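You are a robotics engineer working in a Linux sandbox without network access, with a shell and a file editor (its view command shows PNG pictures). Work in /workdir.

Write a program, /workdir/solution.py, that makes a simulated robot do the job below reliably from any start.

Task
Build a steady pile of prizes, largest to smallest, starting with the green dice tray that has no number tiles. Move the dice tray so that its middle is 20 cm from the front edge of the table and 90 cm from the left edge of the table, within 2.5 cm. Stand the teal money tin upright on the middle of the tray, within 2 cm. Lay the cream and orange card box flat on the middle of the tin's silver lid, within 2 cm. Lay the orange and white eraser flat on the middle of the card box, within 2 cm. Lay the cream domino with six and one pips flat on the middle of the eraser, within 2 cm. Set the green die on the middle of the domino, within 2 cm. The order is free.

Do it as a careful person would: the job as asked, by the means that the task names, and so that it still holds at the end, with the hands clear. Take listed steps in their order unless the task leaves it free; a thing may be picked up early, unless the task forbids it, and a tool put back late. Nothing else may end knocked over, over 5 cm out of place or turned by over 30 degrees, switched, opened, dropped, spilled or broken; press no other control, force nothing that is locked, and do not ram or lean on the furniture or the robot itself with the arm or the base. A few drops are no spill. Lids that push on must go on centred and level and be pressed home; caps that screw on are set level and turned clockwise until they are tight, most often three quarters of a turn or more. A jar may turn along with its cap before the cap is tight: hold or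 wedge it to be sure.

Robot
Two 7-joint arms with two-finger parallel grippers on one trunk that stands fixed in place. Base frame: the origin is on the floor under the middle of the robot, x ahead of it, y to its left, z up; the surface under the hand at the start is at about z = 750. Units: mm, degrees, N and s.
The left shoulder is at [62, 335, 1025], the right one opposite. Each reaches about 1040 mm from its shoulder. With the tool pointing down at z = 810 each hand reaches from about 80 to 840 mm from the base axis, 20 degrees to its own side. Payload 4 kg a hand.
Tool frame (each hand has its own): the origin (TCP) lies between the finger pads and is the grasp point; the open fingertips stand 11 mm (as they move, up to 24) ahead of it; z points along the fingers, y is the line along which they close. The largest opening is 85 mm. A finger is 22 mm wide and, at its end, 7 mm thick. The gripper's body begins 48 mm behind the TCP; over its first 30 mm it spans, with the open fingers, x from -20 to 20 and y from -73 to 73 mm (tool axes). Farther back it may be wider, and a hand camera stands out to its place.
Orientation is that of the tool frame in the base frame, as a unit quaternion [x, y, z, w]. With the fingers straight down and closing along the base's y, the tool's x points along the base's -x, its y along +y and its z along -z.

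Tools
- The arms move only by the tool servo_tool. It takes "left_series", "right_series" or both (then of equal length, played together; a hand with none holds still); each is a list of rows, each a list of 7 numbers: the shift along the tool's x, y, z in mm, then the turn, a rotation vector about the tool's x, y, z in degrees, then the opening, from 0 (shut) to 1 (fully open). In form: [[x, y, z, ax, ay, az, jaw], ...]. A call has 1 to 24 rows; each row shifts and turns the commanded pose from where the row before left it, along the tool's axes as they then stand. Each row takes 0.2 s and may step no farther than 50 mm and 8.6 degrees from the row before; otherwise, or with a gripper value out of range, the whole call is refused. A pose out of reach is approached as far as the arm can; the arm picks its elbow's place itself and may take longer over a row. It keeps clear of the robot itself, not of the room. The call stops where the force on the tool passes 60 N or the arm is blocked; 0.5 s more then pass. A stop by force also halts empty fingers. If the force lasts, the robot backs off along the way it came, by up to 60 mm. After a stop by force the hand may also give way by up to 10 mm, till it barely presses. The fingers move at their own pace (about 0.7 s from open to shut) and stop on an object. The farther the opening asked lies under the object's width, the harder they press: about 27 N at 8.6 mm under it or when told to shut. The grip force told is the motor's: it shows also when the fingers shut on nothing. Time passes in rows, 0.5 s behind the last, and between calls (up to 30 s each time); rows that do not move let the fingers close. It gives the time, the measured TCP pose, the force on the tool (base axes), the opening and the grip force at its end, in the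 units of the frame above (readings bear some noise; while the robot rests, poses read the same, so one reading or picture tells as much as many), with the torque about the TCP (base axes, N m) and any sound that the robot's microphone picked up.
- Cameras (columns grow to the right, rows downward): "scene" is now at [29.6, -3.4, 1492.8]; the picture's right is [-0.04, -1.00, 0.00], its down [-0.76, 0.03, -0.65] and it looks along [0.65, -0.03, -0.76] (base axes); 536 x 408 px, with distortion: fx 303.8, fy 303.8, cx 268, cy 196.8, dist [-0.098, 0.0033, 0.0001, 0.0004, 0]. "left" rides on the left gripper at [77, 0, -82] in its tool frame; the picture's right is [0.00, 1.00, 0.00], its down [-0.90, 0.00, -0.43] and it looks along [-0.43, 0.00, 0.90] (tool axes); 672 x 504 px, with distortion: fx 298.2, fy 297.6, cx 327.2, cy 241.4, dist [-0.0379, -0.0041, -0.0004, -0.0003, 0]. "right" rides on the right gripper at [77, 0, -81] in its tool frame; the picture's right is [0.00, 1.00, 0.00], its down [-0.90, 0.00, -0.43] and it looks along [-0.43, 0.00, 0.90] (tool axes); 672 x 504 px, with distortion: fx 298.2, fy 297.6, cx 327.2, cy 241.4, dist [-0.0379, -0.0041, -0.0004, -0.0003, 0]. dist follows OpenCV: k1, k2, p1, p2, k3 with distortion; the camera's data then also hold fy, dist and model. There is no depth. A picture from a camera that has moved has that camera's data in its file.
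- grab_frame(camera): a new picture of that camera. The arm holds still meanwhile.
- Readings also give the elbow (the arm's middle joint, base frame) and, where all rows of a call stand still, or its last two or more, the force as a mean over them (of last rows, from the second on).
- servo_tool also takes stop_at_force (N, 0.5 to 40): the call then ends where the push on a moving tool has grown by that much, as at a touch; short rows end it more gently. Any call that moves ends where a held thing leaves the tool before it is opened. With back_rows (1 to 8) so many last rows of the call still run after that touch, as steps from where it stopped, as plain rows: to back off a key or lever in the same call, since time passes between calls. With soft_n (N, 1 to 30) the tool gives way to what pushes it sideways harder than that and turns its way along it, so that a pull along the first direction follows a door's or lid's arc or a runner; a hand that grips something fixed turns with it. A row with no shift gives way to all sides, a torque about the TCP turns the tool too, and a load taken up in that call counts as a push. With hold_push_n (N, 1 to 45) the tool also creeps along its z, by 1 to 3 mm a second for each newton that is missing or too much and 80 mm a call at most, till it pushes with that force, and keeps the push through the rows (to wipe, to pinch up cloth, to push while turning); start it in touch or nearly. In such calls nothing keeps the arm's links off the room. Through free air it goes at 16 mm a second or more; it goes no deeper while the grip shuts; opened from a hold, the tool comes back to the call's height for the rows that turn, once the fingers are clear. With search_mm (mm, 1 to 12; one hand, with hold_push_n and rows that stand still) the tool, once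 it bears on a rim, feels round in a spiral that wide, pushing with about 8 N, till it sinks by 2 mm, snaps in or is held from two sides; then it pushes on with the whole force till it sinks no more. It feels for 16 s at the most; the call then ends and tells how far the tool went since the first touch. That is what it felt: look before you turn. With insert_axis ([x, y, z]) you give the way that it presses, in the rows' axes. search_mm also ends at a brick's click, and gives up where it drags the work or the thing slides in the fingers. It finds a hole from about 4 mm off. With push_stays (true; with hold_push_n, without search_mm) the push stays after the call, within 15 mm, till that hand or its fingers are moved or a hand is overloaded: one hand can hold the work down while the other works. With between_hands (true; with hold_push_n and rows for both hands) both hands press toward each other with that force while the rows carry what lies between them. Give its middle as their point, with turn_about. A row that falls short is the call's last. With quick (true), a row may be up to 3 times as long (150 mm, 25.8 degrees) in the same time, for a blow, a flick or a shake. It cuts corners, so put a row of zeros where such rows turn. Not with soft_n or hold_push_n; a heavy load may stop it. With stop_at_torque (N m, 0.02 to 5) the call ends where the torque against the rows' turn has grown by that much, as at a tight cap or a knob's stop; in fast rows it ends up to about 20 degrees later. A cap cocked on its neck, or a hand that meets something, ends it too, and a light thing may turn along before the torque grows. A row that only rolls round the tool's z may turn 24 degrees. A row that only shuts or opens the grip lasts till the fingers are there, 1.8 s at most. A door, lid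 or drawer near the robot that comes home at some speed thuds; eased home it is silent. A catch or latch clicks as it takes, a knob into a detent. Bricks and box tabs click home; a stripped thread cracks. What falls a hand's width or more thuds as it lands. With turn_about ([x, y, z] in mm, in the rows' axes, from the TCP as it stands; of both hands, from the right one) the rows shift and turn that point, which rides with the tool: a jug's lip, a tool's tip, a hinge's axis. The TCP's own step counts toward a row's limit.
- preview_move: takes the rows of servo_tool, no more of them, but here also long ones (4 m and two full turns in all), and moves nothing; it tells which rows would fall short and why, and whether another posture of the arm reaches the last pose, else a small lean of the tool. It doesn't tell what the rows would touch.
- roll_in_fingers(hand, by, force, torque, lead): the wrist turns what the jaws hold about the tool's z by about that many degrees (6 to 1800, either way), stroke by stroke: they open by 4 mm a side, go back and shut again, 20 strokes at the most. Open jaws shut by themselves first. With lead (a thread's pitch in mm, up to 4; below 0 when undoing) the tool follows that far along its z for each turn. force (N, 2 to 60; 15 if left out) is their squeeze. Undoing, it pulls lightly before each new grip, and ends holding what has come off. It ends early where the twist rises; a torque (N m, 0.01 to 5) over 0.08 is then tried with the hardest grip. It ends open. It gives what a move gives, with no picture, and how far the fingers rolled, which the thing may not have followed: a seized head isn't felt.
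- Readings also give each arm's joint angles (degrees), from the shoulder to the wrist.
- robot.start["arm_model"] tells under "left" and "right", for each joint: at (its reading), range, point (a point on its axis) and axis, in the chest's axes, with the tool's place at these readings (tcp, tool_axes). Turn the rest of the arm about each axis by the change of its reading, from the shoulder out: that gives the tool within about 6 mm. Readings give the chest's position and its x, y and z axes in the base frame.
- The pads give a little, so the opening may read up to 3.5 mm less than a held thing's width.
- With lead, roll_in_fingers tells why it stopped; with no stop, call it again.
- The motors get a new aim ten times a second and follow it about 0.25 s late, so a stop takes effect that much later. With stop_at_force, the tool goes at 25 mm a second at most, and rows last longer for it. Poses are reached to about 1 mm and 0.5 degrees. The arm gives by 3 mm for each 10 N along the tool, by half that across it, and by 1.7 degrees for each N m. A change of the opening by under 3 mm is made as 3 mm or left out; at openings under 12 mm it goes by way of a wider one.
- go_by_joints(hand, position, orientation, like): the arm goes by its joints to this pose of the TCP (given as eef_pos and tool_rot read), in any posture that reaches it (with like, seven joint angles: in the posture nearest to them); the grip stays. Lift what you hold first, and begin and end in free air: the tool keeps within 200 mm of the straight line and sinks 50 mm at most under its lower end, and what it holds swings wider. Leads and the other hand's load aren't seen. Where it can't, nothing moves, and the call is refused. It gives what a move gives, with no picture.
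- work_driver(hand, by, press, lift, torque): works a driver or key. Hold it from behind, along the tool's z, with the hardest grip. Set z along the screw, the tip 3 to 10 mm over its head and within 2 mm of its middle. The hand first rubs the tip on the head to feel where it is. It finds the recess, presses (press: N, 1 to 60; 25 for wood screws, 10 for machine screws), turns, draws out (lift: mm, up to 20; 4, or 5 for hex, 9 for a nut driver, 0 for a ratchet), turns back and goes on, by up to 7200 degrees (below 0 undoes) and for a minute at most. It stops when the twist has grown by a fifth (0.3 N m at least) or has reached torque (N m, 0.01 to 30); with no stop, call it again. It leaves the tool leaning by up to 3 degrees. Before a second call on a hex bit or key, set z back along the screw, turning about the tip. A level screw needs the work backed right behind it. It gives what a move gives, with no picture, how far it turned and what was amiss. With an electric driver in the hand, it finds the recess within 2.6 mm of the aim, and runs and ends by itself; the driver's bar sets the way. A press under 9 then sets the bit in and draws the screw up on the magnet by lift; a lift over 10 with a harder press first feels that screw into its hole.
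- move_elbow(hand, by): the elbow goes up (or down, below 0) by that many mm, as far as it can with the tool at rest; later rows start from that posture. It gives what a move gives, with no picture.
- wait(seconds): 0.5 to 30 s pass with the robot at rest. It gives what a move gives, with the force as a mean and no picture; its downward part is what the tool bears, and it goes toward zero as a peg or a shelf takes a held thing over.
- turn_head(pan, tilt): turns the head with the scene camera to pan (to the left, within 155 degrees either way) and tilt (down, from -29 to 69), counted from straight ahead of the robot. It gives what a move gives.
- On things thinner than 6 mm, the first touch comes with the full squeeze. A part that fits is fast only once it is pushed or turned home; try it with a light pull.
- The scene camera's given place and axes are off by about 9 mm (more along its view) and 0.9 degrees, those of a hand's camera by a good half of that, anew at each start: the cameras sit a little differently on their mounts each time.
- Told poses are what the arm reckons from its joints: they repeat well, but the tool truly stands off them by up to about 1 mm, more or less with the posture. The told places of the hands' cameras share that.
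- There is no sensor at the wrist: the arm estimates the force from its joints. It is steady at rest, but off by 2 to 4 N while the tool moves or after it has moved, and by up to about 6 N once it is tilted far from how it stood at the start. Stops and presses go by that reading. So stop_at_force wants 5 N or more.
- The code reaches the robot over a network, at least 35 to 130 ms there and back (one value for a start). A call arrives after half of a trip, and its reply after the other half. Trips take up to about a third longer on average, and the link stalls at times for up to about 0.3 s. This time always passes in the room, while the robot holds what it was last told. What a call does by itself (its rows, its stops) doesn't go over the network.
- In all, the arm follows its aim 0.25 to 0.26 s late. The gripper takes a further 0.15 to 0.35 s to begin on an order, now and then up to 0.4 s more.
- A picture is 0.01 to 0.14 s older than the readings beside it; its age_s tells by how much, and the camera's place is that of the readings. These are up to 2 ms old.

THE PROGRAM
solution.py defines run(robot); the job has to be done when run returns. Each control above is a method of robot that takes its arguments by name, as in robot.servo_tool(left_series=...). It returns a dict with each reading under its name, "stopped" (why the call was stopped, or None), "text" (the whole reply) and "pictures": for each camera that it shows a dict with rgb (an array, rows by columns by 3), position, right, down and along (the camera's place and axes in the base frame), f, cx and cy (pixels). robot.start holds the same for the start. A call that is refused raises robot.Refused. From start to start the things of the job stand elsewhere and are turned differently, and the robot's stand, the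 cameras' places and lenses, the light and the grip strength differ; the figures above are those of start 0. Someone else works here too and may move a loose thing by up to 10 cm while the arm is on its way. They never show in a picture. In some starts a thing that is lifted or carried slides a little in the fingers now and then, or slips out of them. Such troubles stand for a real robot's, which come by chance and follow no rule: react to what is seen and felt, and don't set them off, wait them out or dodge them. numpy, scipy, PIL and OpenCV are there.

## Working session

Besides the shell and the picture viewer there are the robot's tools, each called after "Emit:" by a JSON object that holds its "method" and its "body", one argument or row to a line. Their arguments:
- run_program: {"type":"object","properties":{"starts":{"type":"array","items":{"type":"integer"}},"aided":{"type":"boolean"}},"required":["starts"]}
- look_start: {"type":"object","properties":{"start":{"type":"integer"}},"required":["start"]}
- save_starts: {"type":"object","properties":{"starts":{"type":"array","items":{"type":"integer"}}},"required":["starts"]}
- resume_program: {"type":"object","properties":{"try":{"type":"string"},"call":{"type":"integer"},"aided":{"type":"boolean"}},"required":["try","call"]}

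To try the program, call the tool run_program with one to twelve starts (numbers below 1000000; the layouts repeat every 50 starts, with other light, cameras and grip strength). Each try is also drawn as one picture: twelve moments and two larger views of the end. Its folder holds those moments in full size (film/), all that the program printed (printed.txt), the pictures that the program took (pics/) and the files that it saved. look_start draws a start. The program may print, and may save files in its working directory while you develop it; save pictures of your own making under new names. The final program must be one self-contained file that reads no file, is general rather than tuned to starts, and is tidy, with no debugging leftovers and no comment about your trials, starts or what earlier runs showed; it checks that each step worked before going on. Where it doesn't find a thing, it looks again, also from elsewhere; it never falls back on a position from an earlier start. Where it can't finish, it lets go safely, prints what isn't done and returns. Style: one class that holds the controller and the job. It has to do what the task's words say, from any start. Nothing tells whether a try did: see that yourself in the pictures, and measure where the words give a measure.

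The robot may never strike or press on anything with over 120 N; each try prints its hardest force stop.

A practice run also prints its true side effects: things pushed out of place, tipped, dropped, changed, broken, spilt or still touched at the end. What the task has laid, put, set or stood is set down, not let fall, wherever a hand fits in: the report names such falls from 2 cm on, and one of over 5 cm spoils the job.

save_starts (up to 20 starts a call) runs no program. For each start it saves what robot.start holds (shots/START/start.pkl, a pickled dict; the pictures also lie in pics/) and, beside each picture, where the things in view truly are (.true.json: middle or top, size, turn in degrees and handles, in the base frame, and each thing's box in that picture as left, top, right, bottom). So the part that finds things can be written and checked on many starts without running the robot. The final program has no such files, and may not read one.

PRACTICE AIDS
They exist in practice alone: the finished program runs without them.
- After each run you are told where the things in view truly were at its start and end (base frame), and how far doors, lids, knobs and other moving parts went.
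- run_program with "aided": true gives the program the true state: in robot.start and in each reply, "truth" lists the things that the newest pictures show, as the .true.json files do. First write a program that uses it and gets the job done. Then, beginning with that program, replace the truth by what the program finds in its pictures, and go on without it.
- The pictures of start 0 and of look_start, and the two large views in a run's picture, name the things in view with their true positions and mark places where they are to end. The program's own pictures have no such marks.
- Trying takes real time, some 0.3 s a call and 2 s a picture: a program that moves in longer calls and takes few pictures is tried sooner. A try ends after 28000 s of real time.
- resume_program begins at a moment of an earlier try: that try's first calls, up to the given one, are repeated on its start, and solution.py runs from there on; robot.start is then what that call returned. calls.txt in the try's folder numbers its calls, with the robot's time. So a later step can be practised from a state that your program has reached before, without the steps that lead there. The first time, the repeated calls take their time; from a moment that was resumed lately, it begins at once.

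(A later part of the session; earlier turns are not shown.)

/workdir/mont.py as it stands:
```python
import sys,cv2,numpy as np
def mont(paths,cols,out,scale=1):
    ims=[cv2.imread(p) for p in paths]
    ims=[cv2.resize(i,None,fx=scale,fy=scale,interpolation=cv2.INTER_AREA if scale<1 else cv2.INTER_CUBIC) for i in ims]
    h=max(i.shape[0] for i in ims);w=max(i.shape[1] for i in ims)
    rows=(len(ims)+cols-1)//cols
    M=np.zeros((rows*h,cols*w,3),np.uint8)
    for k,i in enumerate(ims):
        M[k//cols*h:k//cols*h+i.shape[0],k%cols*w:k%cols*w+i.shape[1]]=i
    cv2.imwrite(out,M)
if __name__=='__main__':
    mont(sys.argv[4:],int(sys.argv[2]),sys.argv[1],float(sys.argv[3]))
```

Emit:
{"method": "run_program", "body": {
  "starts": [0],
  "aided": true
}}

```text
start 0: the program ran to its end; ended at 21 s after 23 calls; force stops 0; side effects: none; picture: runs/004_start0/film.png
truly, at the start (base frame, mm): dice tray middle [601.0, 150.0, 769.0], turned -90.0 degrees; table front top [565.0, -50.0, 750.0], turned -90.0 degrees; money tin middle [570.0, -272.0, 793.0], turned -90.0 degrees; dice tray top [601.0, 150.0, 756.0], turned -92.0 degrees; card box middle [719.0, -416.0, 760.0], turned -90.0 degrees; money tin lid middle [570.0, -272.0, 835.0], turned -90.0 degrees; eraser middle [866.0, -177.0, 756.0], turned -90.0 degrees; domino middle [786.0, 320.0, 754.0], turned -90.0 degrees; green die middle [967.0, -263.0, 758.0], turned 16.0 degrees; card box left tab middle [673.0, -388.0, 760.0], turned to 80.0 degrees (shut 90.0, open 95.0); card box tongue middle [669.0, -416.0, 769.0], turned to -7.1 degrees (shut 0.0, open 95.0)
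truly, at the end (base frame, mm): dice tray middle [601.0, 150.0, 769.0], turned -90.0 degrees; table front top [565.0, -50.0, 750.0], turned -90.0 degrees; money tin middle [570.0, -272.0, 793.0], turned -90.0 degrees; dice tray top [601.0, 150.0, 756.0], turned -92.0 degrees; card box middle [719.0, -416.0, 760.0], turned -90.0 degrees; money tin lid middle [570.0, -272.0, 835.0], turned -90.0 degrees; eraser middle [866.0, -177.0, 756.0], turned -90.0 degrees; domino middle [786.0, 320.0, 754.0], turned -90.0 degrees; green die middle [967.0, -263.0, 758.0], turned 16.0 degrees; card box left tab middle [673.0, -388.0, 760.0], turned to 80.0 degrees (shut 90.0, open 95.0); card box tongue middle [669.0, -416.0, 769.0], turned to -7.1 degrees (shut 0.0, open 95.0); card box flap middle [667.0, -416.0, 758.0], turned to 38.8 degrees (shut 0.0, open 90.0)
truly, parts that move: card box left tab turns from 90 (shut) to 95 (open) degrees: 80 at the start, 80 to 80 on the way, 80 at the end; card box tongue turns from 0 (shut) to 95 (open) degrees: -7.1 at the start, -7.1 to -7.1 on the way, -7.1 at the end; card box flap turns from 0 (shut) to 90 (open) degrees: 38.8 at the start, 38.8 to 38.8 on the way, 38.8 at the end; paper drawer slides from 0 (shut) to 300 (open) mm: 0 at the start, 0 to 0 on the way, 0 at the end; folded card leaf turns from -50 (shut) to 120 (open) degrees: 0.6 at the start, 0.6 to 0.6 on the way, 0.6 at the end
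tool_rot: [0.0, 1.0, 0.0, 0.0]
right_force: [0.1, -0.1, -0.2]
right_ft_torque: [0.03, -0.02, -0.03]
right_finger_gap: 85.2
right_gripper_force: 0.0
right_joint angles: [-27.0, 34.5, -57.0, 85.9, 29.3, 75.6, 147.3]
right_elbow: [265.1, -444.1, 1374.9]
left joints allow a turn about the tool's z of: [0.0, -360.0]
chest position: [0.1, 0.1, 1024.7]
chest axes: [[1.0, 0.0, 0.0], [0.0, 1.0, 0.0], [0.0, 0.0, 1.0]]
head pan, tilt: [-2.3, 49.5]
dict_keys(['stopped', 'text', 'clock', 'left_eef_pos', 'left_tool_rot', 'left_force', 'left_ft_torque', 'left_finger_gap', 'left_gripper_force', 'left_joint angles', 'left_elbow', 'left hand out of reach, approached as far as the arm can', 'right_eef_pos', 'right_tool_rot', 'right_force', 'right_ft_torque', 'right_finger_gap', 'right_gripper_force', 'right_joint angles', 'right_elbow', "left joints allow a turn about the tool's z of", 'chest position', 'chest axes', 'head pan, tilt', 'truth', 'pictures']) dict_keys([])
[51.5, 44.3, 84.4, 88.9, -44.2, 87.0, 33.7]
left hand would fall short: row 1 (row 1: joint 6, 7 at its end (1 is at the shoulder); short by 218.0 mm and 0.0 degrees; another posture of the arm reaches the last pose) dict_keys(['stopped', 'text', 'left hand would fall short', 'truth', 'pictures'])
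left move [ 650  250 1000] err [-200.5 -161.5   82.2] 103.49 q [-3.1, 59.9, -112.9, 73.8, 64.3, 117.5, 175.4] F [-0.6, 0.1, 0.6] t 6.3
taken dict_keys(['stopped', 'text', 'taken', 'truth', 'pictures'])
right move [ 650 -250 1000] err [ 0.1 -0.4  0.3] 0.17 q [53.6, 46.6, 84.1, 90.1, -60.9, 65.1, 36.2] F [1.4, -1.6, -0.5] t 7.8
left move [786 320 830] err [-335.9 -230.4  250.7] 103.4 q [-3.5, 59.9, -113.0, 74.6, 64.6, 117.1, 175.2] F [0.8, -1.4, 0.4] t 8.6
right move [ 719 -416  850] err [0.9 0.4 0.7] 0.41 q [24.4, 59.2, 66.4, 86.9, -78.8, 56.8, 60.5] F [3.1, -2.6, -0.8] t 11.3
right move [ 866 -177  830] err [ 0.8 -0.2  0.4] 0.37 q [36.9, 74.2, 69.6, 57.7, -77.9, 48.9, 21.2] F [1.6, -2.2, -2.5] t 13.7
right move [ 967 -263  830] err [-0.9  0.1  0. ] 0.12 q [22.6, 79.9, 67.7, 42.0, -83.8, 40.5, 24.7] F [1.4, -1.7, -1.8] t 15.2
right move [ 570 -272  950] err [ 0.4 -3.4  0.2] 0.31 q [60.4, 40.5, 83.7, 111.0, -63.2, 51.8, 49.1] F [2.5, -2.2, -1.9] t 18.9
left move [601 150 950] err [-150.9  -60.3  129.6] 102.85 q [-3.5, 60.0, -113.0, 74.7, 64.6, 117.0, 175.7] F [-0.4, -0.2, 1.9] t 19.8
left move [ 450  700 1000] err [  -0.9 -607.1   78.8] 102.39 q [-3.9, 60.5, -113.9, 75.4, 64.8, 117.4, 175.7] F [0.3, -0.4, 0.5] t 20.6
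```

View /workdir/runs/004_start0/film.png

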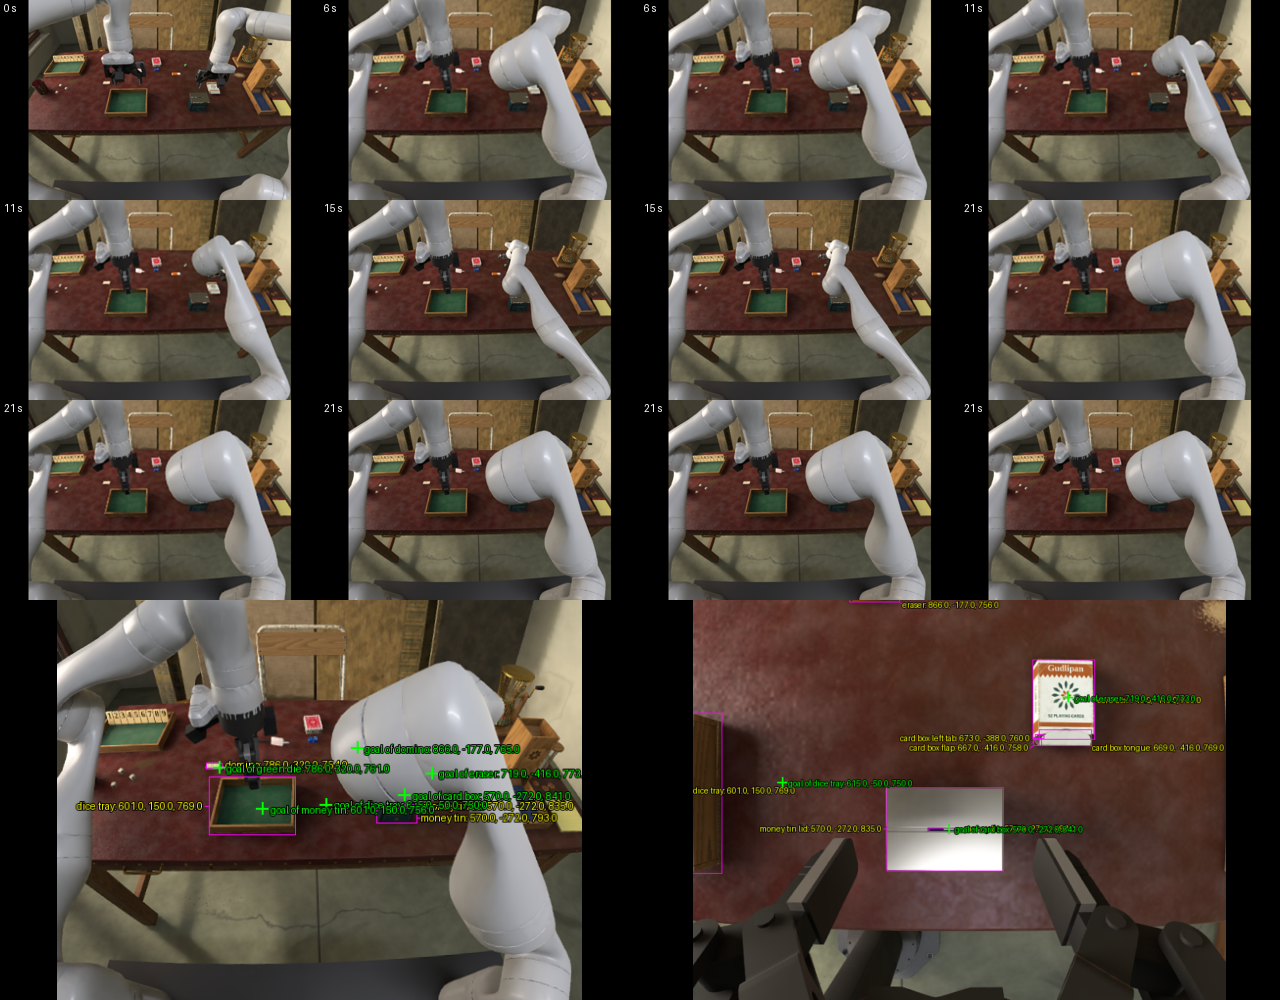

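```bash
cd /workdir; ls runs/004_start0 runs/004_start0/*/; cat runs/004_start0/calls.txt | cut -c1-200; head -30 runs/004_start0/printed.txt | cut -c1-250
```

```text
runs/004_start0:
calls.txt
f001_left.pkl
f002_right.pkl
f003_left.pkl
f004_right.pkl
f005_right.pkl
f006_right.pkl
f007_scene.pkl
f008_right.pkl
f009_left.pkl
f010_left.pkl
f011_scene.pkl
film
film.png
pics
printed.txt
solution.py

runs/004_start0/film/:
00_0s.png
01_6s.png
02_6s.png
03_11s.png
04_11s.png
05_15s.png
06_15s.png
07_21s.png
08_21s.png
09_21s.png
10_21s.png
11_21s.png

runs/004_start0/pics/:
000_left.json
000_left.png
000_right.json
000_right.png
000_scene.json
000_scene.png
006_left.json
006_left.png
008_right.json
008_right.png
010_left.json
010_left.png
013_right.json
013_right.png
015_right.json
015_right.png
017_right.json
017_right.png
018_scene.json
018_scene.png
020_right.json
020_right.png
022_left.json
022_left.png
025_left.json
025_left.png
026_scene.json
026_scene.png
1 2.5 s servo_tool
2 5.5 s servo_tool
3 5.6 s preview_move
4 6.3 s servo_tool
5 6.4 s grab_frame
6 7.8 s servo_tool
7 7.8 s grab_frame
8 8.6 s servo_tool
9 8.7 s grab_frame
10 11.3 s servo_tool
11 11.4 s grab_frame
12 13.7 s servo_tool
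13 13.7 s grab_frame
14 15.2 s servo_tool
15 15.3 s grab_frame
16 15.4 s grab_frame
17 18.9 s servo_tool
18 19.0 s grab_frame
19 19.8 s servo_tool
20 19.8 s grab_frame
21 20.6 s servo_tool
22 20.6 s grab_frame
23 20.7 s grab_frame
dict_keys(['dice tray', 'money tin', 'card box', 'money tin lid', 'eraser', 'domino', 'green die', 'card box left tab', 'card box tongue'])
clock: 2.5
left_eef_pos: [449.7, 88.7, 1083.4]
left_tool_rot: [0.631, 0.776, 0.0, 0.002]
left_force: [0.4, -0.2, 1.8]
left_ft_torque: [0.01, 0.06, 0.03]
left_finger_gap: 85.2
left_gripper_force: 0.0
left_joint angles: [-3.1, 59.8, -113.0, 73.6, 64.3, 117.5, 175.0]
left_elbow: [419.0, 364.0, 1241.0]
left hand out of reach, approached as far as the arm can: row 4 (row 4: joint 6, 7 at its end (1 is at the shoulder); short by 2.0 mm and 12.0 degrees)
right_eef_pos: [518.0, -273.2, 989.6]
right_tool_rot: [0.0, 1.0, 0.0, 0.0]
right_force: [0.1, -0.1, -0.2]
right_ft_torque: [0.03, -0.02, -0.03]
right_finger_gap: 85.2
right_gripper_force: 0.0
right_joint angles: [-27.0, 34.5, -57.0, 85.9, 29.3, 75.6, 147.3]
right_elbow: [265.1, -444.1, 1374.9]
left joints allow a turn about the tool's z of: [0.0, -360.0]
chest position: [0.1, 0.1, 1024.7]
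chest axes: [[1.0, 0.0, 0.0], [0.0, 1.0, 0.0], [0.0, 0.0, 1.0]]
head pan, tilt: [-2.3, 49.5]
dict_keys(['stopped', 'text', 'clock', 'left_eef_pos', 'left_tool_rot', 'left_force', 'left_ft_torque', 'left_finger_gap', 'left_gripper_force', 'left_joint angles', 'left_elbow', 'left hand out of reach, approached as far as the arm can', 'right_eef
[51.5, 44.3, 84.4, 88.9, -44.2, 87.0, 33.7]
left hand would fall short: row 1 (row 1: joint 6, 7 at its end (1 is at the shoulder); short by 218.0 mm and 0.0 degrees; another posture of the arm reaches the last pose) dict_keys(['stopped', 'text', 'left hand would fall short', 'truth', 'picture
left move [ 650  250 1000] err [-200.5 -161.5   82.2] 103.49 q [-3.1, 59.9, -112.9, 73.8, 64.3, 117.5, 175.4] F [-0.6, 0.1, 0.6] t 6.3
taken dict_keys(['stopped', 'text', 'taken', 'truth', 'pictures'])
right move [ 650 -250 1000] err [ 0.1 -0.4  0.3] 0.17 q [53.6, 46.6, 84.1, 90.1, -60.9, 65.1, 36.2] F [1.4, -1.6, -0.5] t 7.8
left move [786 320 830] err [-335.9 -230.4  250.7] 103.4 q [-3.5, 59.9, -113.0, 74.6, 64.6, 117.1, 175.2] F [0.8, -1.4, 0.4] t 8.6
```

```bash
cd /workdir; python3 mont.py v/m1.png 2 1 runs/004_start0/pics/{008,013,015,017}_right.png
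```

```text
(no output)
```

View /workdir/v/m1.png

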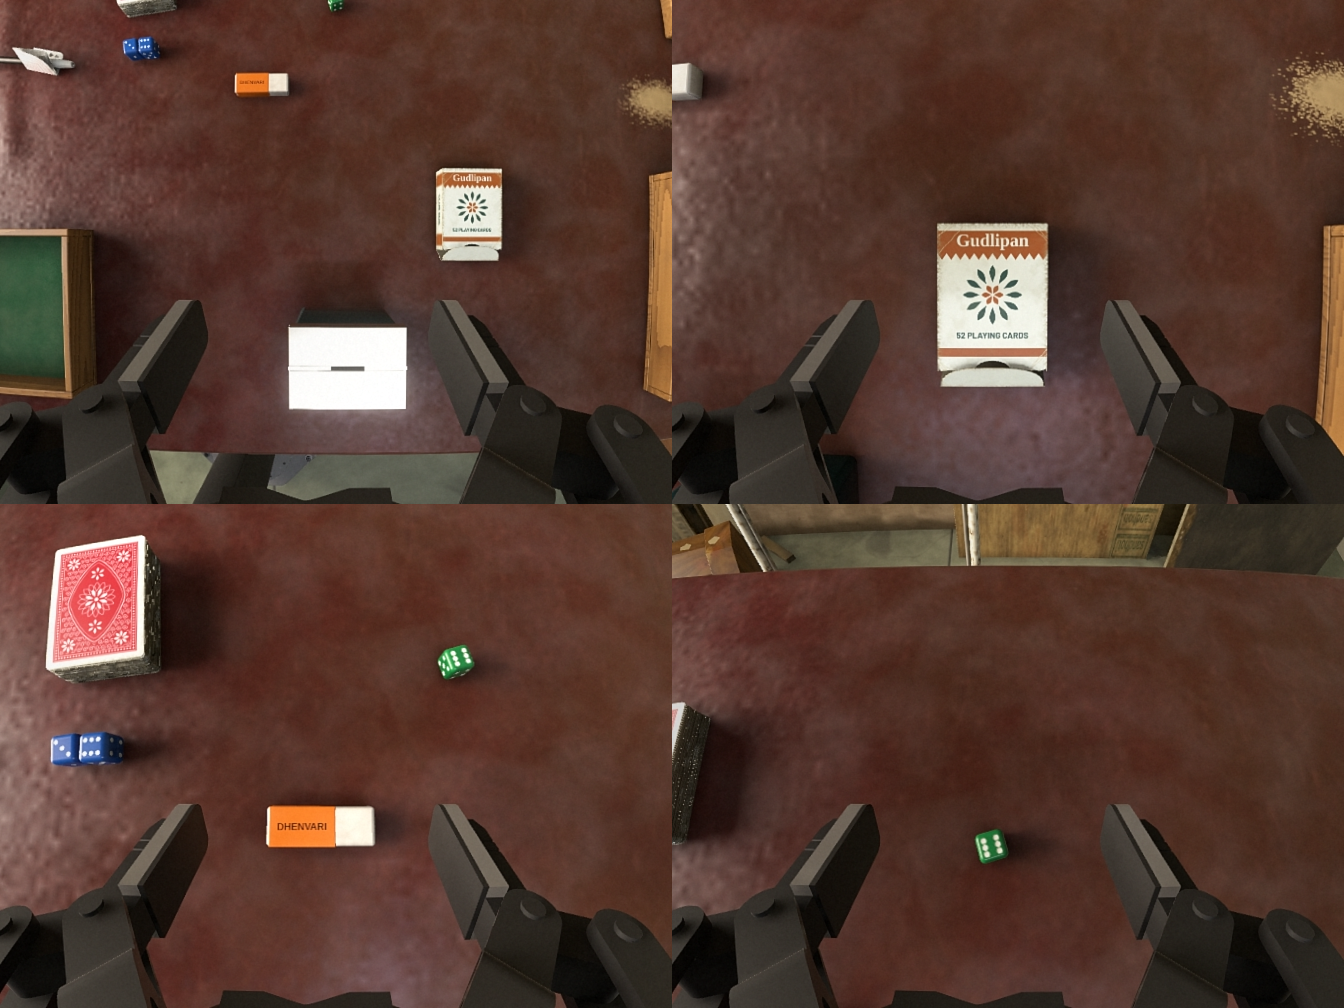

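```bash
cd /workdir; cat > dev/base.py <<'E'
import numpy as np, cv2, pickle
from scipy.spatial.transform import Rotation as Rot

def tool_rot(yaw=0., tilt=0., roll=0.):
    """camera on the far side; yaw about z; tilt forward"""
    base = np.array([[1.,0,0],[0,-1,0],[0,0,-1]])
    return Rot.from_euler('z',yaw,degrees=True).as_matrix() @ Rot.from_euler('y',-tilt,degrees=True).as_matrix() @ base @ Rot.from_euler('z',roll,degrees=True).as_matrix()
SIDE={'left':1,'right':-1}
def tip(w): return 11+57.15*(np.sqrt(1-((w/2-5.5)/57.15)**2)-0.762)
def wrap(a,p): return (a+p/2)%p-p/2
class B:
    def __init__(s, robot):
        s.robot=robot; s.r=dict(robot.start); s.jaw={h:min(1.,s.r[h+'_finger_gap']/85) for h in SIDE}; s.n=0; s.T={}
        s.take(robot.start)
    def take(s,r):
        s.r.update(r)
        for t in r.get('truth',[]):
            if 'centre' in t or t['name']=='table front': s.T[t['name']]=t
        if r.get('stopped'): print('   STOPPED',r['stopped'])
        for k in r:
            if 'reach' in k or 'sound' in k or 'heard' in k or 'short' in k: print('   NOTE',k,r[k])
        return r
    def pose(s,h):
        return np.array(s.r[h+'_eef_pos'],float), Rot.from_quat(s.r[h+'_tool_rot']).as_matrix()
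    def rows(s,h,p,R,step=40,turn=8):
        p0,R0=s.pose(h); p=np.array(p,float)
        rv=Rot.from_matrix(R0.T@R).as_rotvec()
        n=int(max(1,np.ceil(1.5*np.linalg.norm(p-p0)/step),np.ceil(1.5*np.degrees(np.linalg.norm(rv))/turn)))
        u=np.linspace(0,1,n+1); u=u*u*(3-2*u)
        out=[]
        for a,b in zip(u[:-1],u[1:]):
            Rk=R0@Rot.from_rotvec(rv*a).as_matrix()
            out.append([*(Rk.T@(p-p0)*(b-a)),*np.degrees(rv*(b-a)),s.jaw[h]])
        return [[float(v) for v in r] for r in out]
    def report(s,h,what,p,R):
        p1,R1=s.pose(h)
        print(h,what,np.round(p,1),'err',np.round(p1-p,1),round(np.degrees(Rot.from_matrix(R1.T@R).magnitude()),2),'q',np.round(s.r[h+'_joint angles']).astype(int),'F',s.r[h+'_force'],'gap',s.r[h+'_finger_gap'],'t',s.r['clock'])
    def move(s,h,p,R,step=45,turn=8,**kw):
        rows=s.rows(h,p,R,step,turn)
        for i in range(0,len(rows),24):
            r=s.take(s.robot.servo_tool(**{h+'_series':rows[i:i+24]},**kw))
            if r['stopped']: break
        s.report(h,'move',p,R)
        return r
    def go(s,h,p,yaw,tilt):
        R=tool_rot(yaw,tilt); m=-SIDE[h]
        w=np.array(p)-309*R[:,2]-[62,335*SIDE[h],1025]
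        az=np.degrees(np.arctan2(w[1],w[0]))
        like=[m*az-22,35,-28,80,12,70-tilt,m*wrap(yaw-az,360)-8]
        try:
            s.take(s.robot.go_by_joints(hand=h,position=[float(v) for v in p],orientation=[float(v) for v in Rot.from_matrix(R).as_quat()],like=[float(v) for v in like]))
        except s.robot.Refused as e:
            print('REFUSED',e); return s.move(h,p,R)
        s.report(h,'go',p,R)
    def grip(s,h,w):
        s.jaw[h]=j=float(np.clip(w/85,0,1))
        r=s.take(s.robot.servo_tool(**{h+'_series':[[0,0,0,0,0,0,j]]}))
        print(h,'grip',w,r[h+'_finger_gap'],r[h+'_gripper_force'],r[h+'_force'],r['clock'])
        return r
    def pic(s,c,tag=''):
        r=s.take(s.robot.grab_frame(camera=c))
        s.n+=1
        d=dict(s.r); d['cam']=c
        d['pictures']={c:r['pictures'][c]}
        pickle.dump(d,open(f'f{s.n:03d}_{c}_{tag}.pkl','wb'))
        return r
    def show(s,*names):
        for n in names:
            t=s.T.get(n)
            if t: print('    truth',n,t['centre'],t.get('yaw'),t.get('tilt'))
E
cat > dev/aided.py <<'E'
SIZE={'money tin':(100,70,90),'card box':(92,68,20),'eraser':(22,62,12),'domino':(24,48,8),'green die':(16,16,16)}
def park(b,h): b.go(h,[400,480*SIDE[h],1100],0,10)
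def grasp_pose(c,yaw,tilt,w,h,clear=2.):
    R=tool_rot(yaw,tilt); t=np.radians(tilt)
    z=750+clear+tip(w)*np.cos(t)+11*np.sin(t)
    X,Z=np.meshgrid(np.linspace(-11,11,23),tip(w)-np.linspace(0,37,38))
    P=np.outer(X.ravel(),R[:,0])+np.outer(Z.ravel(),R[:,2])
    m=P[P[:,2]+z<750+h].mean(0)
    return np.array([c[0]-m[0],c[1]-m[1],z]),R
def reach(h,p,R): return np.linalg.norm(p-309*R[:,2]-[62,335*SIDE[h],1025])
def plan(b,name):
    t=b.T[name]; c=t['centre']; L,w,hh=SIZE[name]; best=None
    for h in SIDE:
        if name=='green die': yaws=[wrap(t['yaw'],90)+k for k in(-90,0,90)]
        else: yaws=[wrap(t['yaw']+90,180)]
        for yaw in yaws:
            for tilt in range(0,61,5):
                p,R=grasp_pose(c,yaw,tilt,w,hh)
                d=max(reach(h,p,R),reach(h,p+[0,0,70],R))
                cost=tilt+max(0,d-700)*3+abs(yaw)*.2+0.02*d
                if best is None or cost<best[0]: best=(cost,h,yaw,tilt,p,R,d)
    print('plan',name,best[1:5],best[6]); return best[1:6]
def setdown(b,h,p,R):
    b.move(h,p+[0,0,5],R,step=20)
    rows=[[*map(float,R.T@[0,0,-1.]),0,0,0,b.jaw[h]]]*12
    r=b.take(b.robot.servo_tool(**{h+'_series':rows},stop_at_force=5)); b.report(h,'touch',p,R)
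def run(robot):
    b=B(robot)
    for h in SIDE: park(b,h)
    b.pic('scene','survey')
    for h in ('right','left'):
        s=SIDE[h]
        for p,yaw,tilt in [((420,600,1080),25,15),((700,450,1060),25,35),((720,130,1060),-25,35),((430,130,1080),-35,15)]:
            b.go(h,[p[0],p[1]*s,p[2]],yaw*s,tilt); b.take(robot.wait(seconds=.5)); b.pic(h,'survey')
        if h=='right': park(b,h)
    G=np.array(b.T['table front']['top'][:2])+[50,0]
    # tray
    h='left'; c=np.array(b.T['dice tray']['centre'])
    b.go(h,[c[0],c[1],960],0,20); b.pic(h,'tray'); b.show('dice tray'); c=np.array(b.T['dice tray']['centre']); yaw=wrap(b.T['dice tray']['yaw']+90,180)
    R=tool_rot(yaw,0); u=-R[:,1]
    b.grip(h,45)
    p=np.array([c[0],c[1],750+6+3+24.5])+u*114
    b.move(h,p+[0,0,70],R); b.pic(h,'traypre'); b.show('dice tray'); b.move(h,p,R,step=20); b.grip(h,0)
    b.move(h,p+[0,0,30],R,step=15); b.pic(h,'traylift');b.pic('scene','traylift'); b.show('dice tray')
    R=tool_rot(0,0); q=np.array([G[0],G[1]+114,p[2]])
    b.move(h,q+[0,0,30],R,step=30); b.pic(h,'trayheld'); b.show('dice tray'); setdown(b,h,q,R); b.grip(h,45); b.move(h,q+[0,0,80],R); b.grip(h,85)
    b.move(h,[G[0],G[1],960],tool_rot(0,20)); b.pic(h,'traydone'); b.show('dice tray'); park(b,h)
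    # tin
    h='right'; c=np.array(b.T['money tin']['centre'])
    b.go(h,[c[0],c[1],960],90,20); b.pic(h,'tin'); b.show('money tin'); c=np.array(b.T['money tin']['centre']); yaw=wrap(b.T['money tin']['yaw']+90,180)+90
    R=tool_rot(yaw,0); p=np.array([c[0],c[1],807.])
    b.move(h,p+[0,0,90],R); b.pic(h,'tinpre'); b.show('money tin'); b.move(h,p,R,step=15); b.pic(h,'tinat'); b.grip(h,58); b.pic(h,'tingrip')
    b.move(h,p+[0,0,55],R,step=15); b.pic(h,'tinlift'); b.show('money tin','money tin lid')
    c=b.T['dice tray']['centre']; q=np.array([c[0],c[1],813.]); R=tool_rot(90,0)
    b.move(h,q+[0,0,50],R,step=30); b.pic(h,'tinheld'); b.show('money tin','money tin lid'); setdown(b,h,q,R); b.grip(h,85); b.move(h,q+[0,0,100],R,step=20)
    b.go(h,[G[0],G[1],1000],0,20); b.pic(h,'tindone'); b.show('money tin','money tin lid')
    top=846; below='money tin lid'; last=h
    for name in ['card box','eraser','domino','green die']:
        L,w,hh=SIZE[name]
        h,yaw,tilt,p,R=plan(b,name)
        if h!=last: park(b,last)
        last=h
        b.go(h,p+[0,0,190]-R[:,2]*30,yaw,max(tilt,20)); b.pic(h,name+'_far'); b.show(name)
        h2,yaw,tilt,p,R=plan(b,name)
        if h2!=h:
            park(b,h); h=last=h2; b.go(h,p+[0,0,190]-R[:,2]*30,yaw,max(tilt,20))
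        b.move(h,p+[0,0,60],R); b.pic(h,name+'_pre'); b.show(name)
        p,R=grasp_pose(b.T[name]['centre'],yaw,tilt,w,hh); c=np.array(b.T[name]['centre'])
        b.grip(h,w+22); b.move(h,p+[0,0,15],R,step=20);b.move(h,p,R,step=8); b.pic(h,name+'_at'); b.show(name); b.grip(h,w-10); b.pic(h,name+'_grip'); b.show(name)
        b.move(h,p+[0,0,top-750+40],R,step=30); b.pic(h,name+'_lift'); b.show(name)
        off=R.T@(p-[c[0],c[1],750]); R=tool_rot(0 if name!='green die' else yaw,tilt)
        c=b.T[below]['centre']; q=np.array([c[0],c[1],top])+R@off
        b.move(h,q+[0,0,40],R,step=35); b.pic(h,name+'_held'); b.show(name)
        setdown(b,h,q,R); b.pic(h,name+'_down'); b.show(name); b.grip(h,w+20); b.move(h,q+[0,0,60],R,step=15); b.grip(h,85)
        b.move(h,[G[0],G[1],top+100],tool_rot(0,20)); b.pic(h,name+'_done'); b.show(name,below)
        top+=hh; below=name
    park(b,h); b.pic('scene','end')
E
cat dev/base.py dev/aided.py > solution.py
```

```text
(no output)
```

Emit:
{"method": "run_program", "body": {
  "starts": [0],
  "aided": true
}}

```text
start 0: the program ran to its end; ended at 222 s after 158 calls; force stops 0; side effects: none; picture: runs/005_start0/film.png
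truly, at the start (base frame, mm): dice tray middle [601.0, 150.0, 769.0], turned -90.0 degrees; table front top [565.0, -50.0, 750.0], turned -90.0 degrees; money tin middle [570.0, -272.0, 793.0], turned -90.0 degrees; dice tray top [601.0, 150.0, 756.0], turned -92.0 degrees; card box middle [719.0, -416.0, 760.0], turned -90.0 degrees; money tin lid middle [570.0, -272.0, 835.0], turned -90.0 degrees; eraser middle [866.0, -177.0, 756.0], turned -90.0 degrees; domino middle [786.0, 320.0, 754.0], turned -90.0 degrees; green die middle [967.0, -263.0, 758.0], turned 16.0 degrees; card box left tab middle [673.0, -388.0, 760.0], turned to 80.0 degrees (shut 90.0, open 95.0); card box tongue middle [669.0, -416.0, 769.0], turned to -7.1 degrees (shut 0.0, open 95.0)
truly, at the end (base frame, mm): dice tray middle [614.0, -51.0, 769.0], turned -90.0 degrees; table front top [565.0, -50.0, 750.0], turned -90.0 degrees; money tin middle [615.0, -51.0, 799.0], turned -90.0 degrees; dice tray top [614.0, -51.0, 756.0], turned -92.0 degrees; card box middle [615.0, -51.0, 857.0], turned -90.0 degrees; money tin lid middle [615.0, -51.0, 841.0], turned -90.0 degrees; eraser middle [616.0, -51.0, 872.0], turned -90.0 degrees; domino middle [617.0, -50.0, 882.0], turned -90.0 degrees; green die middle [618.0, -50.0, 894.0], turned 15.0 degrees
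truly, parts that move: card box left tab turns from 90 (shut) to 95 (open) degrees: 80 at the start, 80 to 80 on the way, 80 at the end; card box tongue turns from 0 (shut) to 95 (open) degrees: -7.1 at the start, -7.1 to -6.2 on the way, -6.2 at the end; card box right tab turns from 90 (shut) to 95 (open) degrees: 80 at the start, 80 to 80 on the way, 80 at the end; card box flap turns from 0 (shut) to 90 (open) degrees: 38.8 at the start, 38.8 to 39.3 on the way, 39.3 at the end; paper drawer slides from 0 (shut) to 300 (open) mm: 0 at the start, 0 to 0 on the way, 0 at the end; folded card leaf turns from -50 (shut) to 120 (open) degrees: 0.6 at the start, 0.6 to 0.6 on the way, 0.6 at the end; dice drawer slides from 0 (shut) to 300 (open) mm: 0 at the start, 0 to 0 on the way, 0 at the end; number nine tile turns from 0 (shut) to 118 (open) degrees: -0 at the start, -0 to -0 on the way, -0 at the end
6.0, 45, array([ 957.79191011, -265.64037729,  777.13551991])) 687.0234605334678
left go [ 400  480 1100] err [ 0.6 -0.5  0.2] 0.21 q [-53   2 -26  95  -4  74  28] F [-0.7, -0.3, 0.3] gap 84.8 t 187.8
right go [ 937.4 -271.5  988.3] err [-0.5  0.7 -0.1] 0.27 q [  0  58   3  40 -21  40  27] F [1.5, -0.3, -0.9] gap 84.8 t 191.2
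    truth green die [967.0, -263.0, 758.0] 16.0 0
plan green die ('right', 16.0, 45, array([ 957.79191011, -265.64037729,  777.13551991])) 687.0234605334678
right move [ 957.8 -265.6  837.1] err [ 0.3 -2.   0.5] 0.31 q [  0  70  -1  41 -22  27  32] F [1.6, -2.7, -0.3] gap 84.8 t 193.0
    truth green die [967.0, -263.0, 758.0] 16.0 0
right grip 38 37.6 0.1 [1.2, -1.8, -0.7] 194.5
right move [ 957.8 -265.6  792.1] err [ 0.5 -0.1  0.2] 0.49 q [ -1  74  -4  42 -22  23  35] F [2.8, -1.8, 0.2] gap 37.6 t 195.8
right move [ 957.8 -265.6  777.1] err [ 0.3  0.3 -0.2] 0.16 q [ -1  75  -4  42 -23  21  36] F [2.1, -1.1, -0.7] gap 37.6 t 197.0
    truth green die [967.0, -263.0, 758.0] 16.0 0
right grip 6 15.9 25.7 [2.2, -1.1, -0.6] 198.4
    truth green die [967.0, -264.0, 758.0] 15.0 0
right move [ 957.8 -265.6  953.1] err [ 0.6 -1.2  0.4] 0.28 q [  1  64   4  34 -22  41  26] F [0.8, -1.2, -1.9] gap 15.9 t 201.0
    truth green die [967.0, -265.0, 934.0] 15.0 1
right move [607.8 -52.6 953.1] err [-0.8  0.5 -0.3] 0.33 q [ 52  28  26 111 -27   0  10] F [3.0, -1.7, -1.1] gap 15.9 t 205.3
    truth green die [616.0, -50.0, 934.0] 15.0 1
right move [607.8 -52.6 918.1] err [ 0.8  0.4 -0. ] 0.26 q [ 46  31  18 113 -26  -7   9] F [2.0, -2.9, -1.3] gap 15.9 t 206.6
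   STOPPED stopped in row 10 (right hand): the force on the tool changed by as much as was asked; the commanded pose now lies on the row's line, as far along as the tool got
right touch [607.8 -52.6 913.1] err [ 1.   0.2 -0.4] 0.26 q [ 44  32  16 114 -29  -8  12] F [1.9, -1.9, 0.7] gap 15.9 t 209.2
    truth green die [618.0, -50.0, 894.0] 15.0 0
right grip 36 36.0 0.0 [2.1, -1.8, -0.6] 210.4
right move [607.8 -52.6 973.1] err [-0.5  0.5  0.8] 0.54 q [ 54  26  30 110 -30   3  13] F [1.5, -0.7, -2.4] gap 36.0 t 212.4
right grip 85 85.2 0.1 [0.8, -1.0, -1.9] 213.7
right move [615. -50. 986.] err [-0.6 -0.8  0.2] 0.32 q [ 56  38  44  76 -21  57 -14] F [2.6, -2.5, 0.1] gap 85.2 t 215.5
    truth green die [618.0, -50.0, 894.0] 15.0 0
    truth domino [617.0, -50.0, 882.0] -90.0 0
right go [ 400 -480 1100] err [0.4 0.3 0.3] 0.24 q [-56   3 -30  95  -3  74  27] F [1.8, -1.8, -0.3] gap 85.2 t 221.4
```

View /workdir/runs/005_start0/film.png

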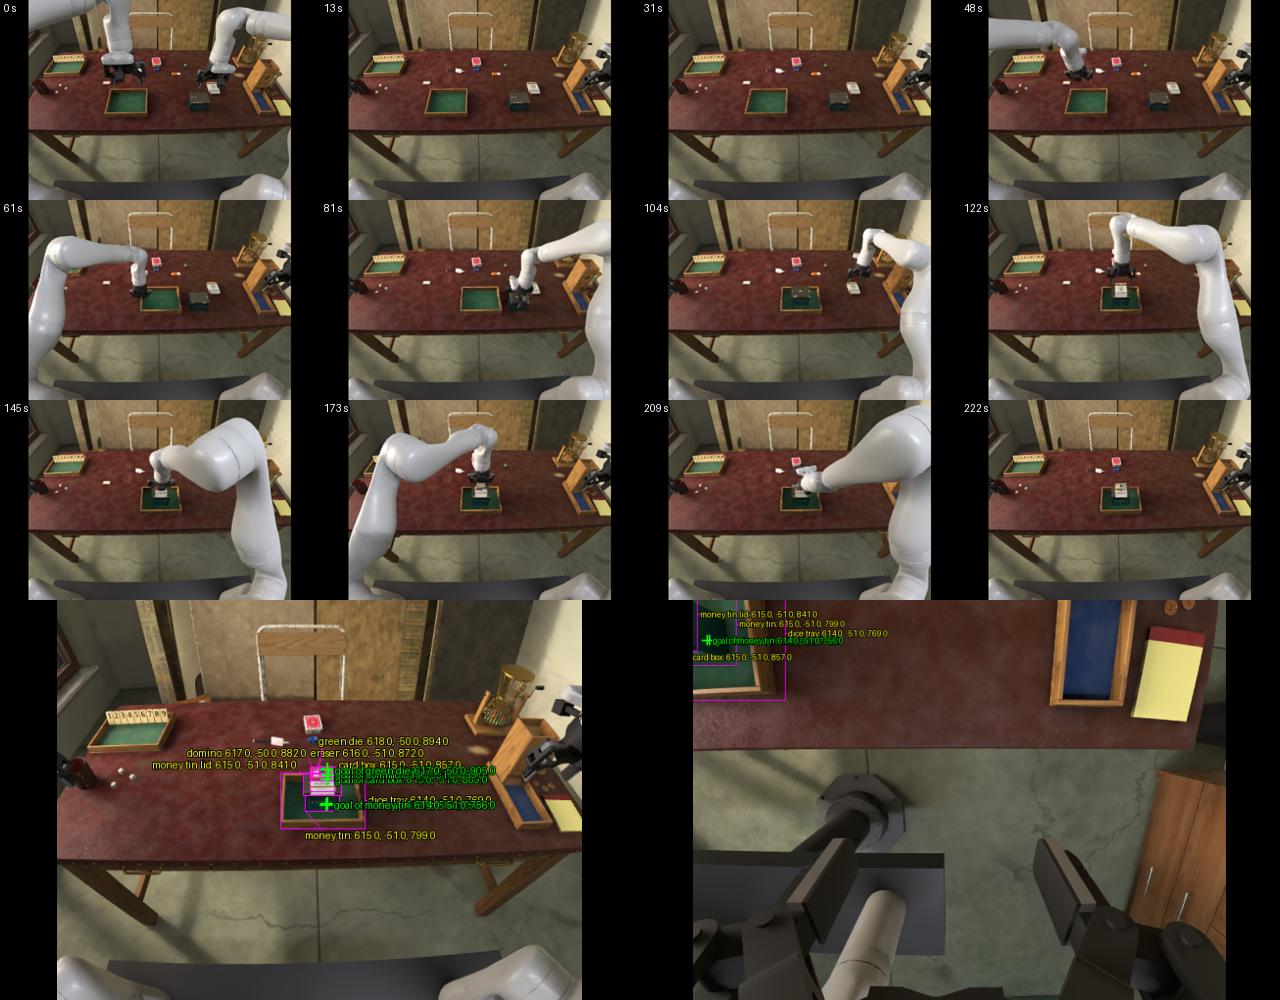

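```bash
cd /workdir; sed -n 1,75p runs/005_start0/printed.txt | cut -c1-170
```

```text
left go [ 400  480 1100] err [-0.2  0.5  0.1] 0.21 q [-50   2 -23  95  -4  74  28] F [-0.1, -0.1, 0.4] gap 85.2 t 6.5
right go [ 400 -480 1100] err [-0.3  0.2 -0.3] 0.35 q [-56   3 -29  95  -3  74  28] F [1.0, -1.9, -0.5] gap 85.2 t 13.3
right go [ 420 -600 1080] err [ 0.1 -0.4  0.2] 0.07 q [-64  11 -30  92   3  64  10] F [1.5, -0.8, -0.3] gap 85.2 t 15.0
right go [ 700 -450 1060] err [ 0.  -0.2 -0.1] 0.32 q [-14  26 -13  81  26  43 -36] F [2.0, -1.5, -1.6] gap 85.2 t 19.2
right go [ 720 -130 1060] err [ 0.3  0.4 -0.6] 0.25 q [  0  32 -25  74  14  42   0] F [1.3, -3.5, -2.1] gap 85.2 t 22.9
right go [ 430 -130 1080] err [-0.1 -0.5 -0.5] 0.16 q [-18   9 -52  96   7  63   1] F [1.4, -1.2, -1.6] gap 85.2 t 26.0
right go [ 400 -480 1100] err [-0.3 -0.7  0.2] 0.39 q [-51   2 -24  95  -4  74  28] F [1.7, -0.8, -0.9] gap 85.2 t 29.8
left go [ 420  600 1080] err [-0.2  0.5 -0.2] 0.12 q [-65  11 -31  92   3  64   9] F [0.1, -0.9, 1.0] gap 85.2 t 31.5
left go [ 700  450 1060] err [-0.1 -0.2  0.5] 0.3 q [-14  26 -13  81  26  43 -36] F [-0.4, -0.6, 0.5] gap 85.2 t 35.7
left go [ 720  130 1060] err [-0.5 -0.6 -0.4] 0.2 q [ -1  32 -26  73  14  42   0] F [-0.1, 1.0, 0.2] gap 85.2 t 39.4
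left go [ 430  130 1080] err [-0.6 -0.2  0.3] 0.41 q [-18   8 -51  97   6  63   1] F [0.0, 0.5, 0.1] gap 85.2 t 42.4
left go [601. 150. 960.] err [ 0.   0.1 -0.7] 0.3 q [ 10  29 -18  90  24  46 -39] F [0.0, 0.2, 0.2] gap 85.2 t 46.3
    truth dice tray [601.0, 150.0, 769.0] -90.0 0
left grip 45 45.2 0.0 [0.0, 0.2, 0.1] 47.7
left move [601.  264.  853.5] err [0.2 0.6 0.4] 0.43 q [ -4  44 -20  80  17  58 -20] F [-0.7, 0.2, 0.1] gap 45.2 t 49.5
    truth dice tray [601.0, 150.0, 769.0] -90.0 0
left move [601.  264.  783.5] err [ 0.5 -0.2  0.4] 0.58 q [ -4  50 -18  84  18  48 -20] F [-1.3, -0.3, 0.8] gap 45.2 t 51.3
left grip 0 8.0 26.5 [-0.5, 0.2, 0.3] 53.2
left move [601.  264.  813.5] err [-0.4  0.2  0.7] 0.57 q [ -3  47 -18  82  17  53 -20] F [-1.3, -0.2, -3.4] gap 8.0 t 54.4
    truth dice tray [600.0, 148.0, 797.0] -90.0 1
left move [615.   64.  813.5] err [ 1.  -0.1  0.4] 0.67 q [ 17  55 -18  65  16  62 -36] F [-0.7, 1.2, -1.4] gap 8.0 t 57.5
    truth dice tray [616.0, -52.0, 798.0] -90.0 0
left move [615.   64.  788.5] err [-0.8  0.1  0.3] 0.28 q [ 18  57 -17  65  17  60 -36] F [-0.8, -0.5, -2.5] gap 8.0 t 58.5
   STOPPED stopped in row 9 (left hand): the force on the tool changed by as much as was asked; the commanded pose now lies on the row's line, as far along as the tool go
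left touch [615.   64.  783.5] err [-0.1  0.5  0.9] 0.43 q [ 18  57 -17  66  16  59 -35] F [-1.4, 0.2, -0.8] gap 8.0 t 60.9
left grip 45 45.6 0.0 [-0.5, 0.5, 0.3] 62.2
left move [615.   64.  863.5] err [ 0.  -0.2 -0.4] 0.26 q [ 18  52 -18  61  15  69 -34] F [-0.6, 0.6, 0.8] gap 45.6 t 63.4
left grip 85 85.2 0.0 [0.0, 0.1, 1.3] 65.0
left move [615. -50. 960.] err [ 0.2  0.  -0.1] 0.17 q [ 35  43 -11  62  23  61 -51] F [-0.9, -0.1, -0.8] gap 85.2 t 66.5
    truth dice tray [614.0, -51.0, 769.0] -90.0 0
left go [ 400  480 1100] err [-0.5  0.3  0. ] 0.39 q [-54   2 -27  95  -4  74  28] F [-0.2, 0.6, 0.3] gap 85.2 t 71.5
right go [ 570. -272.  960.] err [ 0.   0.4 -0.5] 0.24 q [-24  36 -32  81  -2  66  88] F [0.9, -2.6, 0.1] gap 85.2 t 75.2
    truth money tin [570.0, -272.0, 793.0] -90.0 0
right move [ 570. -272.  897.] err [-0.1 -0.4  0.1] 0.11 q [ -6  38 -21  85  15  61  72] F [1.1, -0.8, -0.1] gap 85.2 t 76.7
    truth money tin [570.0, -272.0, 793.0] -90.0 0
right move [ 570. -272.  807.] err [ 0.2 -0.4  0.2] 0.2 q [ -5  45 -19  90  18  48  69] F [1.4, -1.0, 0.5] gap 85.2 t 79.3
right grip 58 76.5 24.7 [-0.1, -1.3, 1.9] 80.5
right move [ 570. -272.  862.] err [-0.5  0.1 -0.5] 0.23 q [ -6  40 -21  88  16  55  71] F [0.9, 1.0, -4.2] gap 76.5 t 82.4
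    truth money tin [570.0, -271.0, 847.0] -90.0 0
    truth money tin lid [570.0, -271.0, 888.0] -90.0 0
right move [614. -51. 863.] err [ 1.  -0.3 -0.5] 0.26 q [ 19  53 -19  60  16  69  54] F [1.2, -3.0, -4.3] gap 76.0 t 85.4
    truth money tin [616.0, -50.0, 847.0] -90.0 0
    truth money tin lid [615.0, -50.0, 889.0] -90.0 0
right move [614. -51. 818.] err [-0.7 -0.8 -0.5] 0.16 q [ 19  56 -18  63  17  64  53] F [0.4, -1.4, -1.5] gap 76.0 t 86.9
   STOPPED stopped in row 7 (right hand): the force on the tool changed by as much as was asked; the commanded pose now lies on the row's line, as far along as the tool g
right touch [614. -51. 813.] err [-0.2 -0.6  1.7] 0.16 q [ 18  56 -18  63  17  64  54] F [0.5, -1.1, -0.9] gap 76.0 t 88.9
right grip 85 85.2 0.0 [0.6, -1.0, 1.1] 90.1
right move [614. -51. 913.] err [-0.3  0.3 -0.1] 0.16 q [ 19  50 -19  55  15  76  55] F [0.8, -2.4, -0.5] gap 85.2 t 92.2
right go [ 615.  -50. 1000.] err [-0.5  0.3 -0.2] 0.04 q [ 23  34 -16  73  24  59 -45] F [0.3, -0.4, -2.4] gap 85.2 t 98.0
    truth money tin [614.0, -51.0, 799.0] -90.0 0
    truth money tin lid [614.0, -51.0, 841.0] -90.0 0
plan card box ('right', 0.0, 0, array([ 719.        , -416.        ,  768.98827739])) 673.3023959385282
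right go [ 719. -416.  989.] err [ 0.2 -0.6  0.1] 0.23 q [-18  39 -17  67  10  56   2] F [0.7, -0.3, -2.3] gap 85.2 t 101.2
    truth card box [719.0, -416.0, 760.0] -90.0 0
plan card box ('right', 0.0, 0, array([ 719.        , -416.        ,  768.98827739])) 673.3023959385282
right move [ 719. -416.  829.] err [-0.6  0.7  1.2] 0.26 q [-12  61 -12  47  11  73   2] F [1.4, -0.5, -0.4] gap 85.2 t 103.8
    truth card box [719.0, -416.0, 760.0] -90.0 0
right grip 90 85.2 0.0 [1.5, -0.6, -0.2] 105.4
right move [ 719. -416.  784.] err [ 0.2 -0.3 -0.4] 0.56 q [-12  64 -12  49  12  68   2] F [1.3, -1.1, 0.6] gap 85.2 t 106.7
right move [ 719. -416.  769.] err [-0.3  1.1  0.5] 0.26 q [-12  65 -12  50  11  66   2] F [0.2, -1.9, -0.3] gap 85.2 t 107.9
    truth card box [719.0, -416.0, 760.0] -90.0 0
right grip 58 65.2 19.8 [0.2, -1.4, 1.8] 109.8
    truth card box [719.0, -417.0, 760.0] -90.0 0
right move [ 719. -416.  905.] err [ 0.   0.7 -0.1] 0.23 q [-11  58 -12  40  10  83   3] F [2.6, -0.9, -1.0] gap 65.2 t 111.9
    truth card box [719.0, -416.0, 894.0] -90.0 1
right move [614. -51. 905.] err [-1.4 -0.6  0.2] 0.51 q [ 21  50 -13  57  10  74 -32] F [0.7, -2.6, -0.7] gap 65.2 t 115.9
    truth card box [613.0, -52.0, 895.0] -89.0 0
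right move [614. -51. 870.] err [ 0.  -0.2 -0.5] 0.23 q [ 21  52 -12  60  10  70 -32] F [0.8, -1.7, 0.1] gap 65.2 t 117.1
   STOPPED stopped in row 9 (right hand): the force on the tool changed by as much as was asked; the commanded pose now lies on the row's line, as far along as the tool g
right touch [614. -51. 865.] err [ 0.4 -0.1  2.2] 0.11 q [ 21  52 -12  60  10  69 -32] F [1.3, -2.5, 0.5] gap 65.2 t 119.5
    truth card box [615.0, -51.0, 857.0] -90.0 0
right grip 88 85.2 0.2 [1.6, -2.2, -0.2] 120.7
right move [614. -51. 925.] err [0.1 0.  0.2] 0.36 q [ 22  49 -12  54   9  78 -32] F [1.2, -2.1, 0.9] gap 85.2 t 122.5
right grip 85 85.2 0.1 [1.2, -2.0, 1.0] 123.2
right move [615. -50. 946.] err [-0.3  0.6 -0.7] 0.37 q [ 29  36  -6  79  19  50 -43] F [1.1, -2.7, -2.0] gap 85.2 t 124.6
```

```bash
cd /workdir; cat > fm.py <<'E'
import sys,pickle,glob,cv2,numpy as np
def load(p):
    d=pickle.load(open(p,'rb')); return d,d['pictures'][d['cam']]
def sheet(ims,cols,out):
    h=max(i.shape[0] for i in ims);w=max(i.shape[1] for i in ims)
    M=np.zeros(((len(ims)+cols-1)//cols*h,cols*w,3),np.uint8)
    for k,i in enumerate(ims): M[k//cols*h:k//cols*h+i.shape[0],k%cols*w:k%cols*w+i.shape[1]]=i
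    cv2.imwrite(out,M)
if __name__=='__main__':
    cols=int(sys.argv[1]); sc=float(sys.argv[2]); ims=[]
    for pat in sys.argv[3:]:
        for p in sorted(glob.glob(pat)):
            d,pic=load(p); im=cv2.resize(pic['rgb'][...,::-1],None,fx=sc,fy=sc,interpolation=cv2.INTER_AREA).copy()
            cv2.putText(im,p.split('/')[-2][4:]+' '+p.split('/')[-1][1:-4],(3,12),0,.42,(0,255,255),1); ims.append(im)
    sheet(ims,cols,'v/m1.png')
E
R=runs/005_start0; python3 fm.py 4 0.6 "$R/*tingrip*" "$R/*tinheld*" "$R/*tindone*" "$R/*trayheld*" "$R/*_held*" "$R/*_done*"
```

```text
(no output)
```

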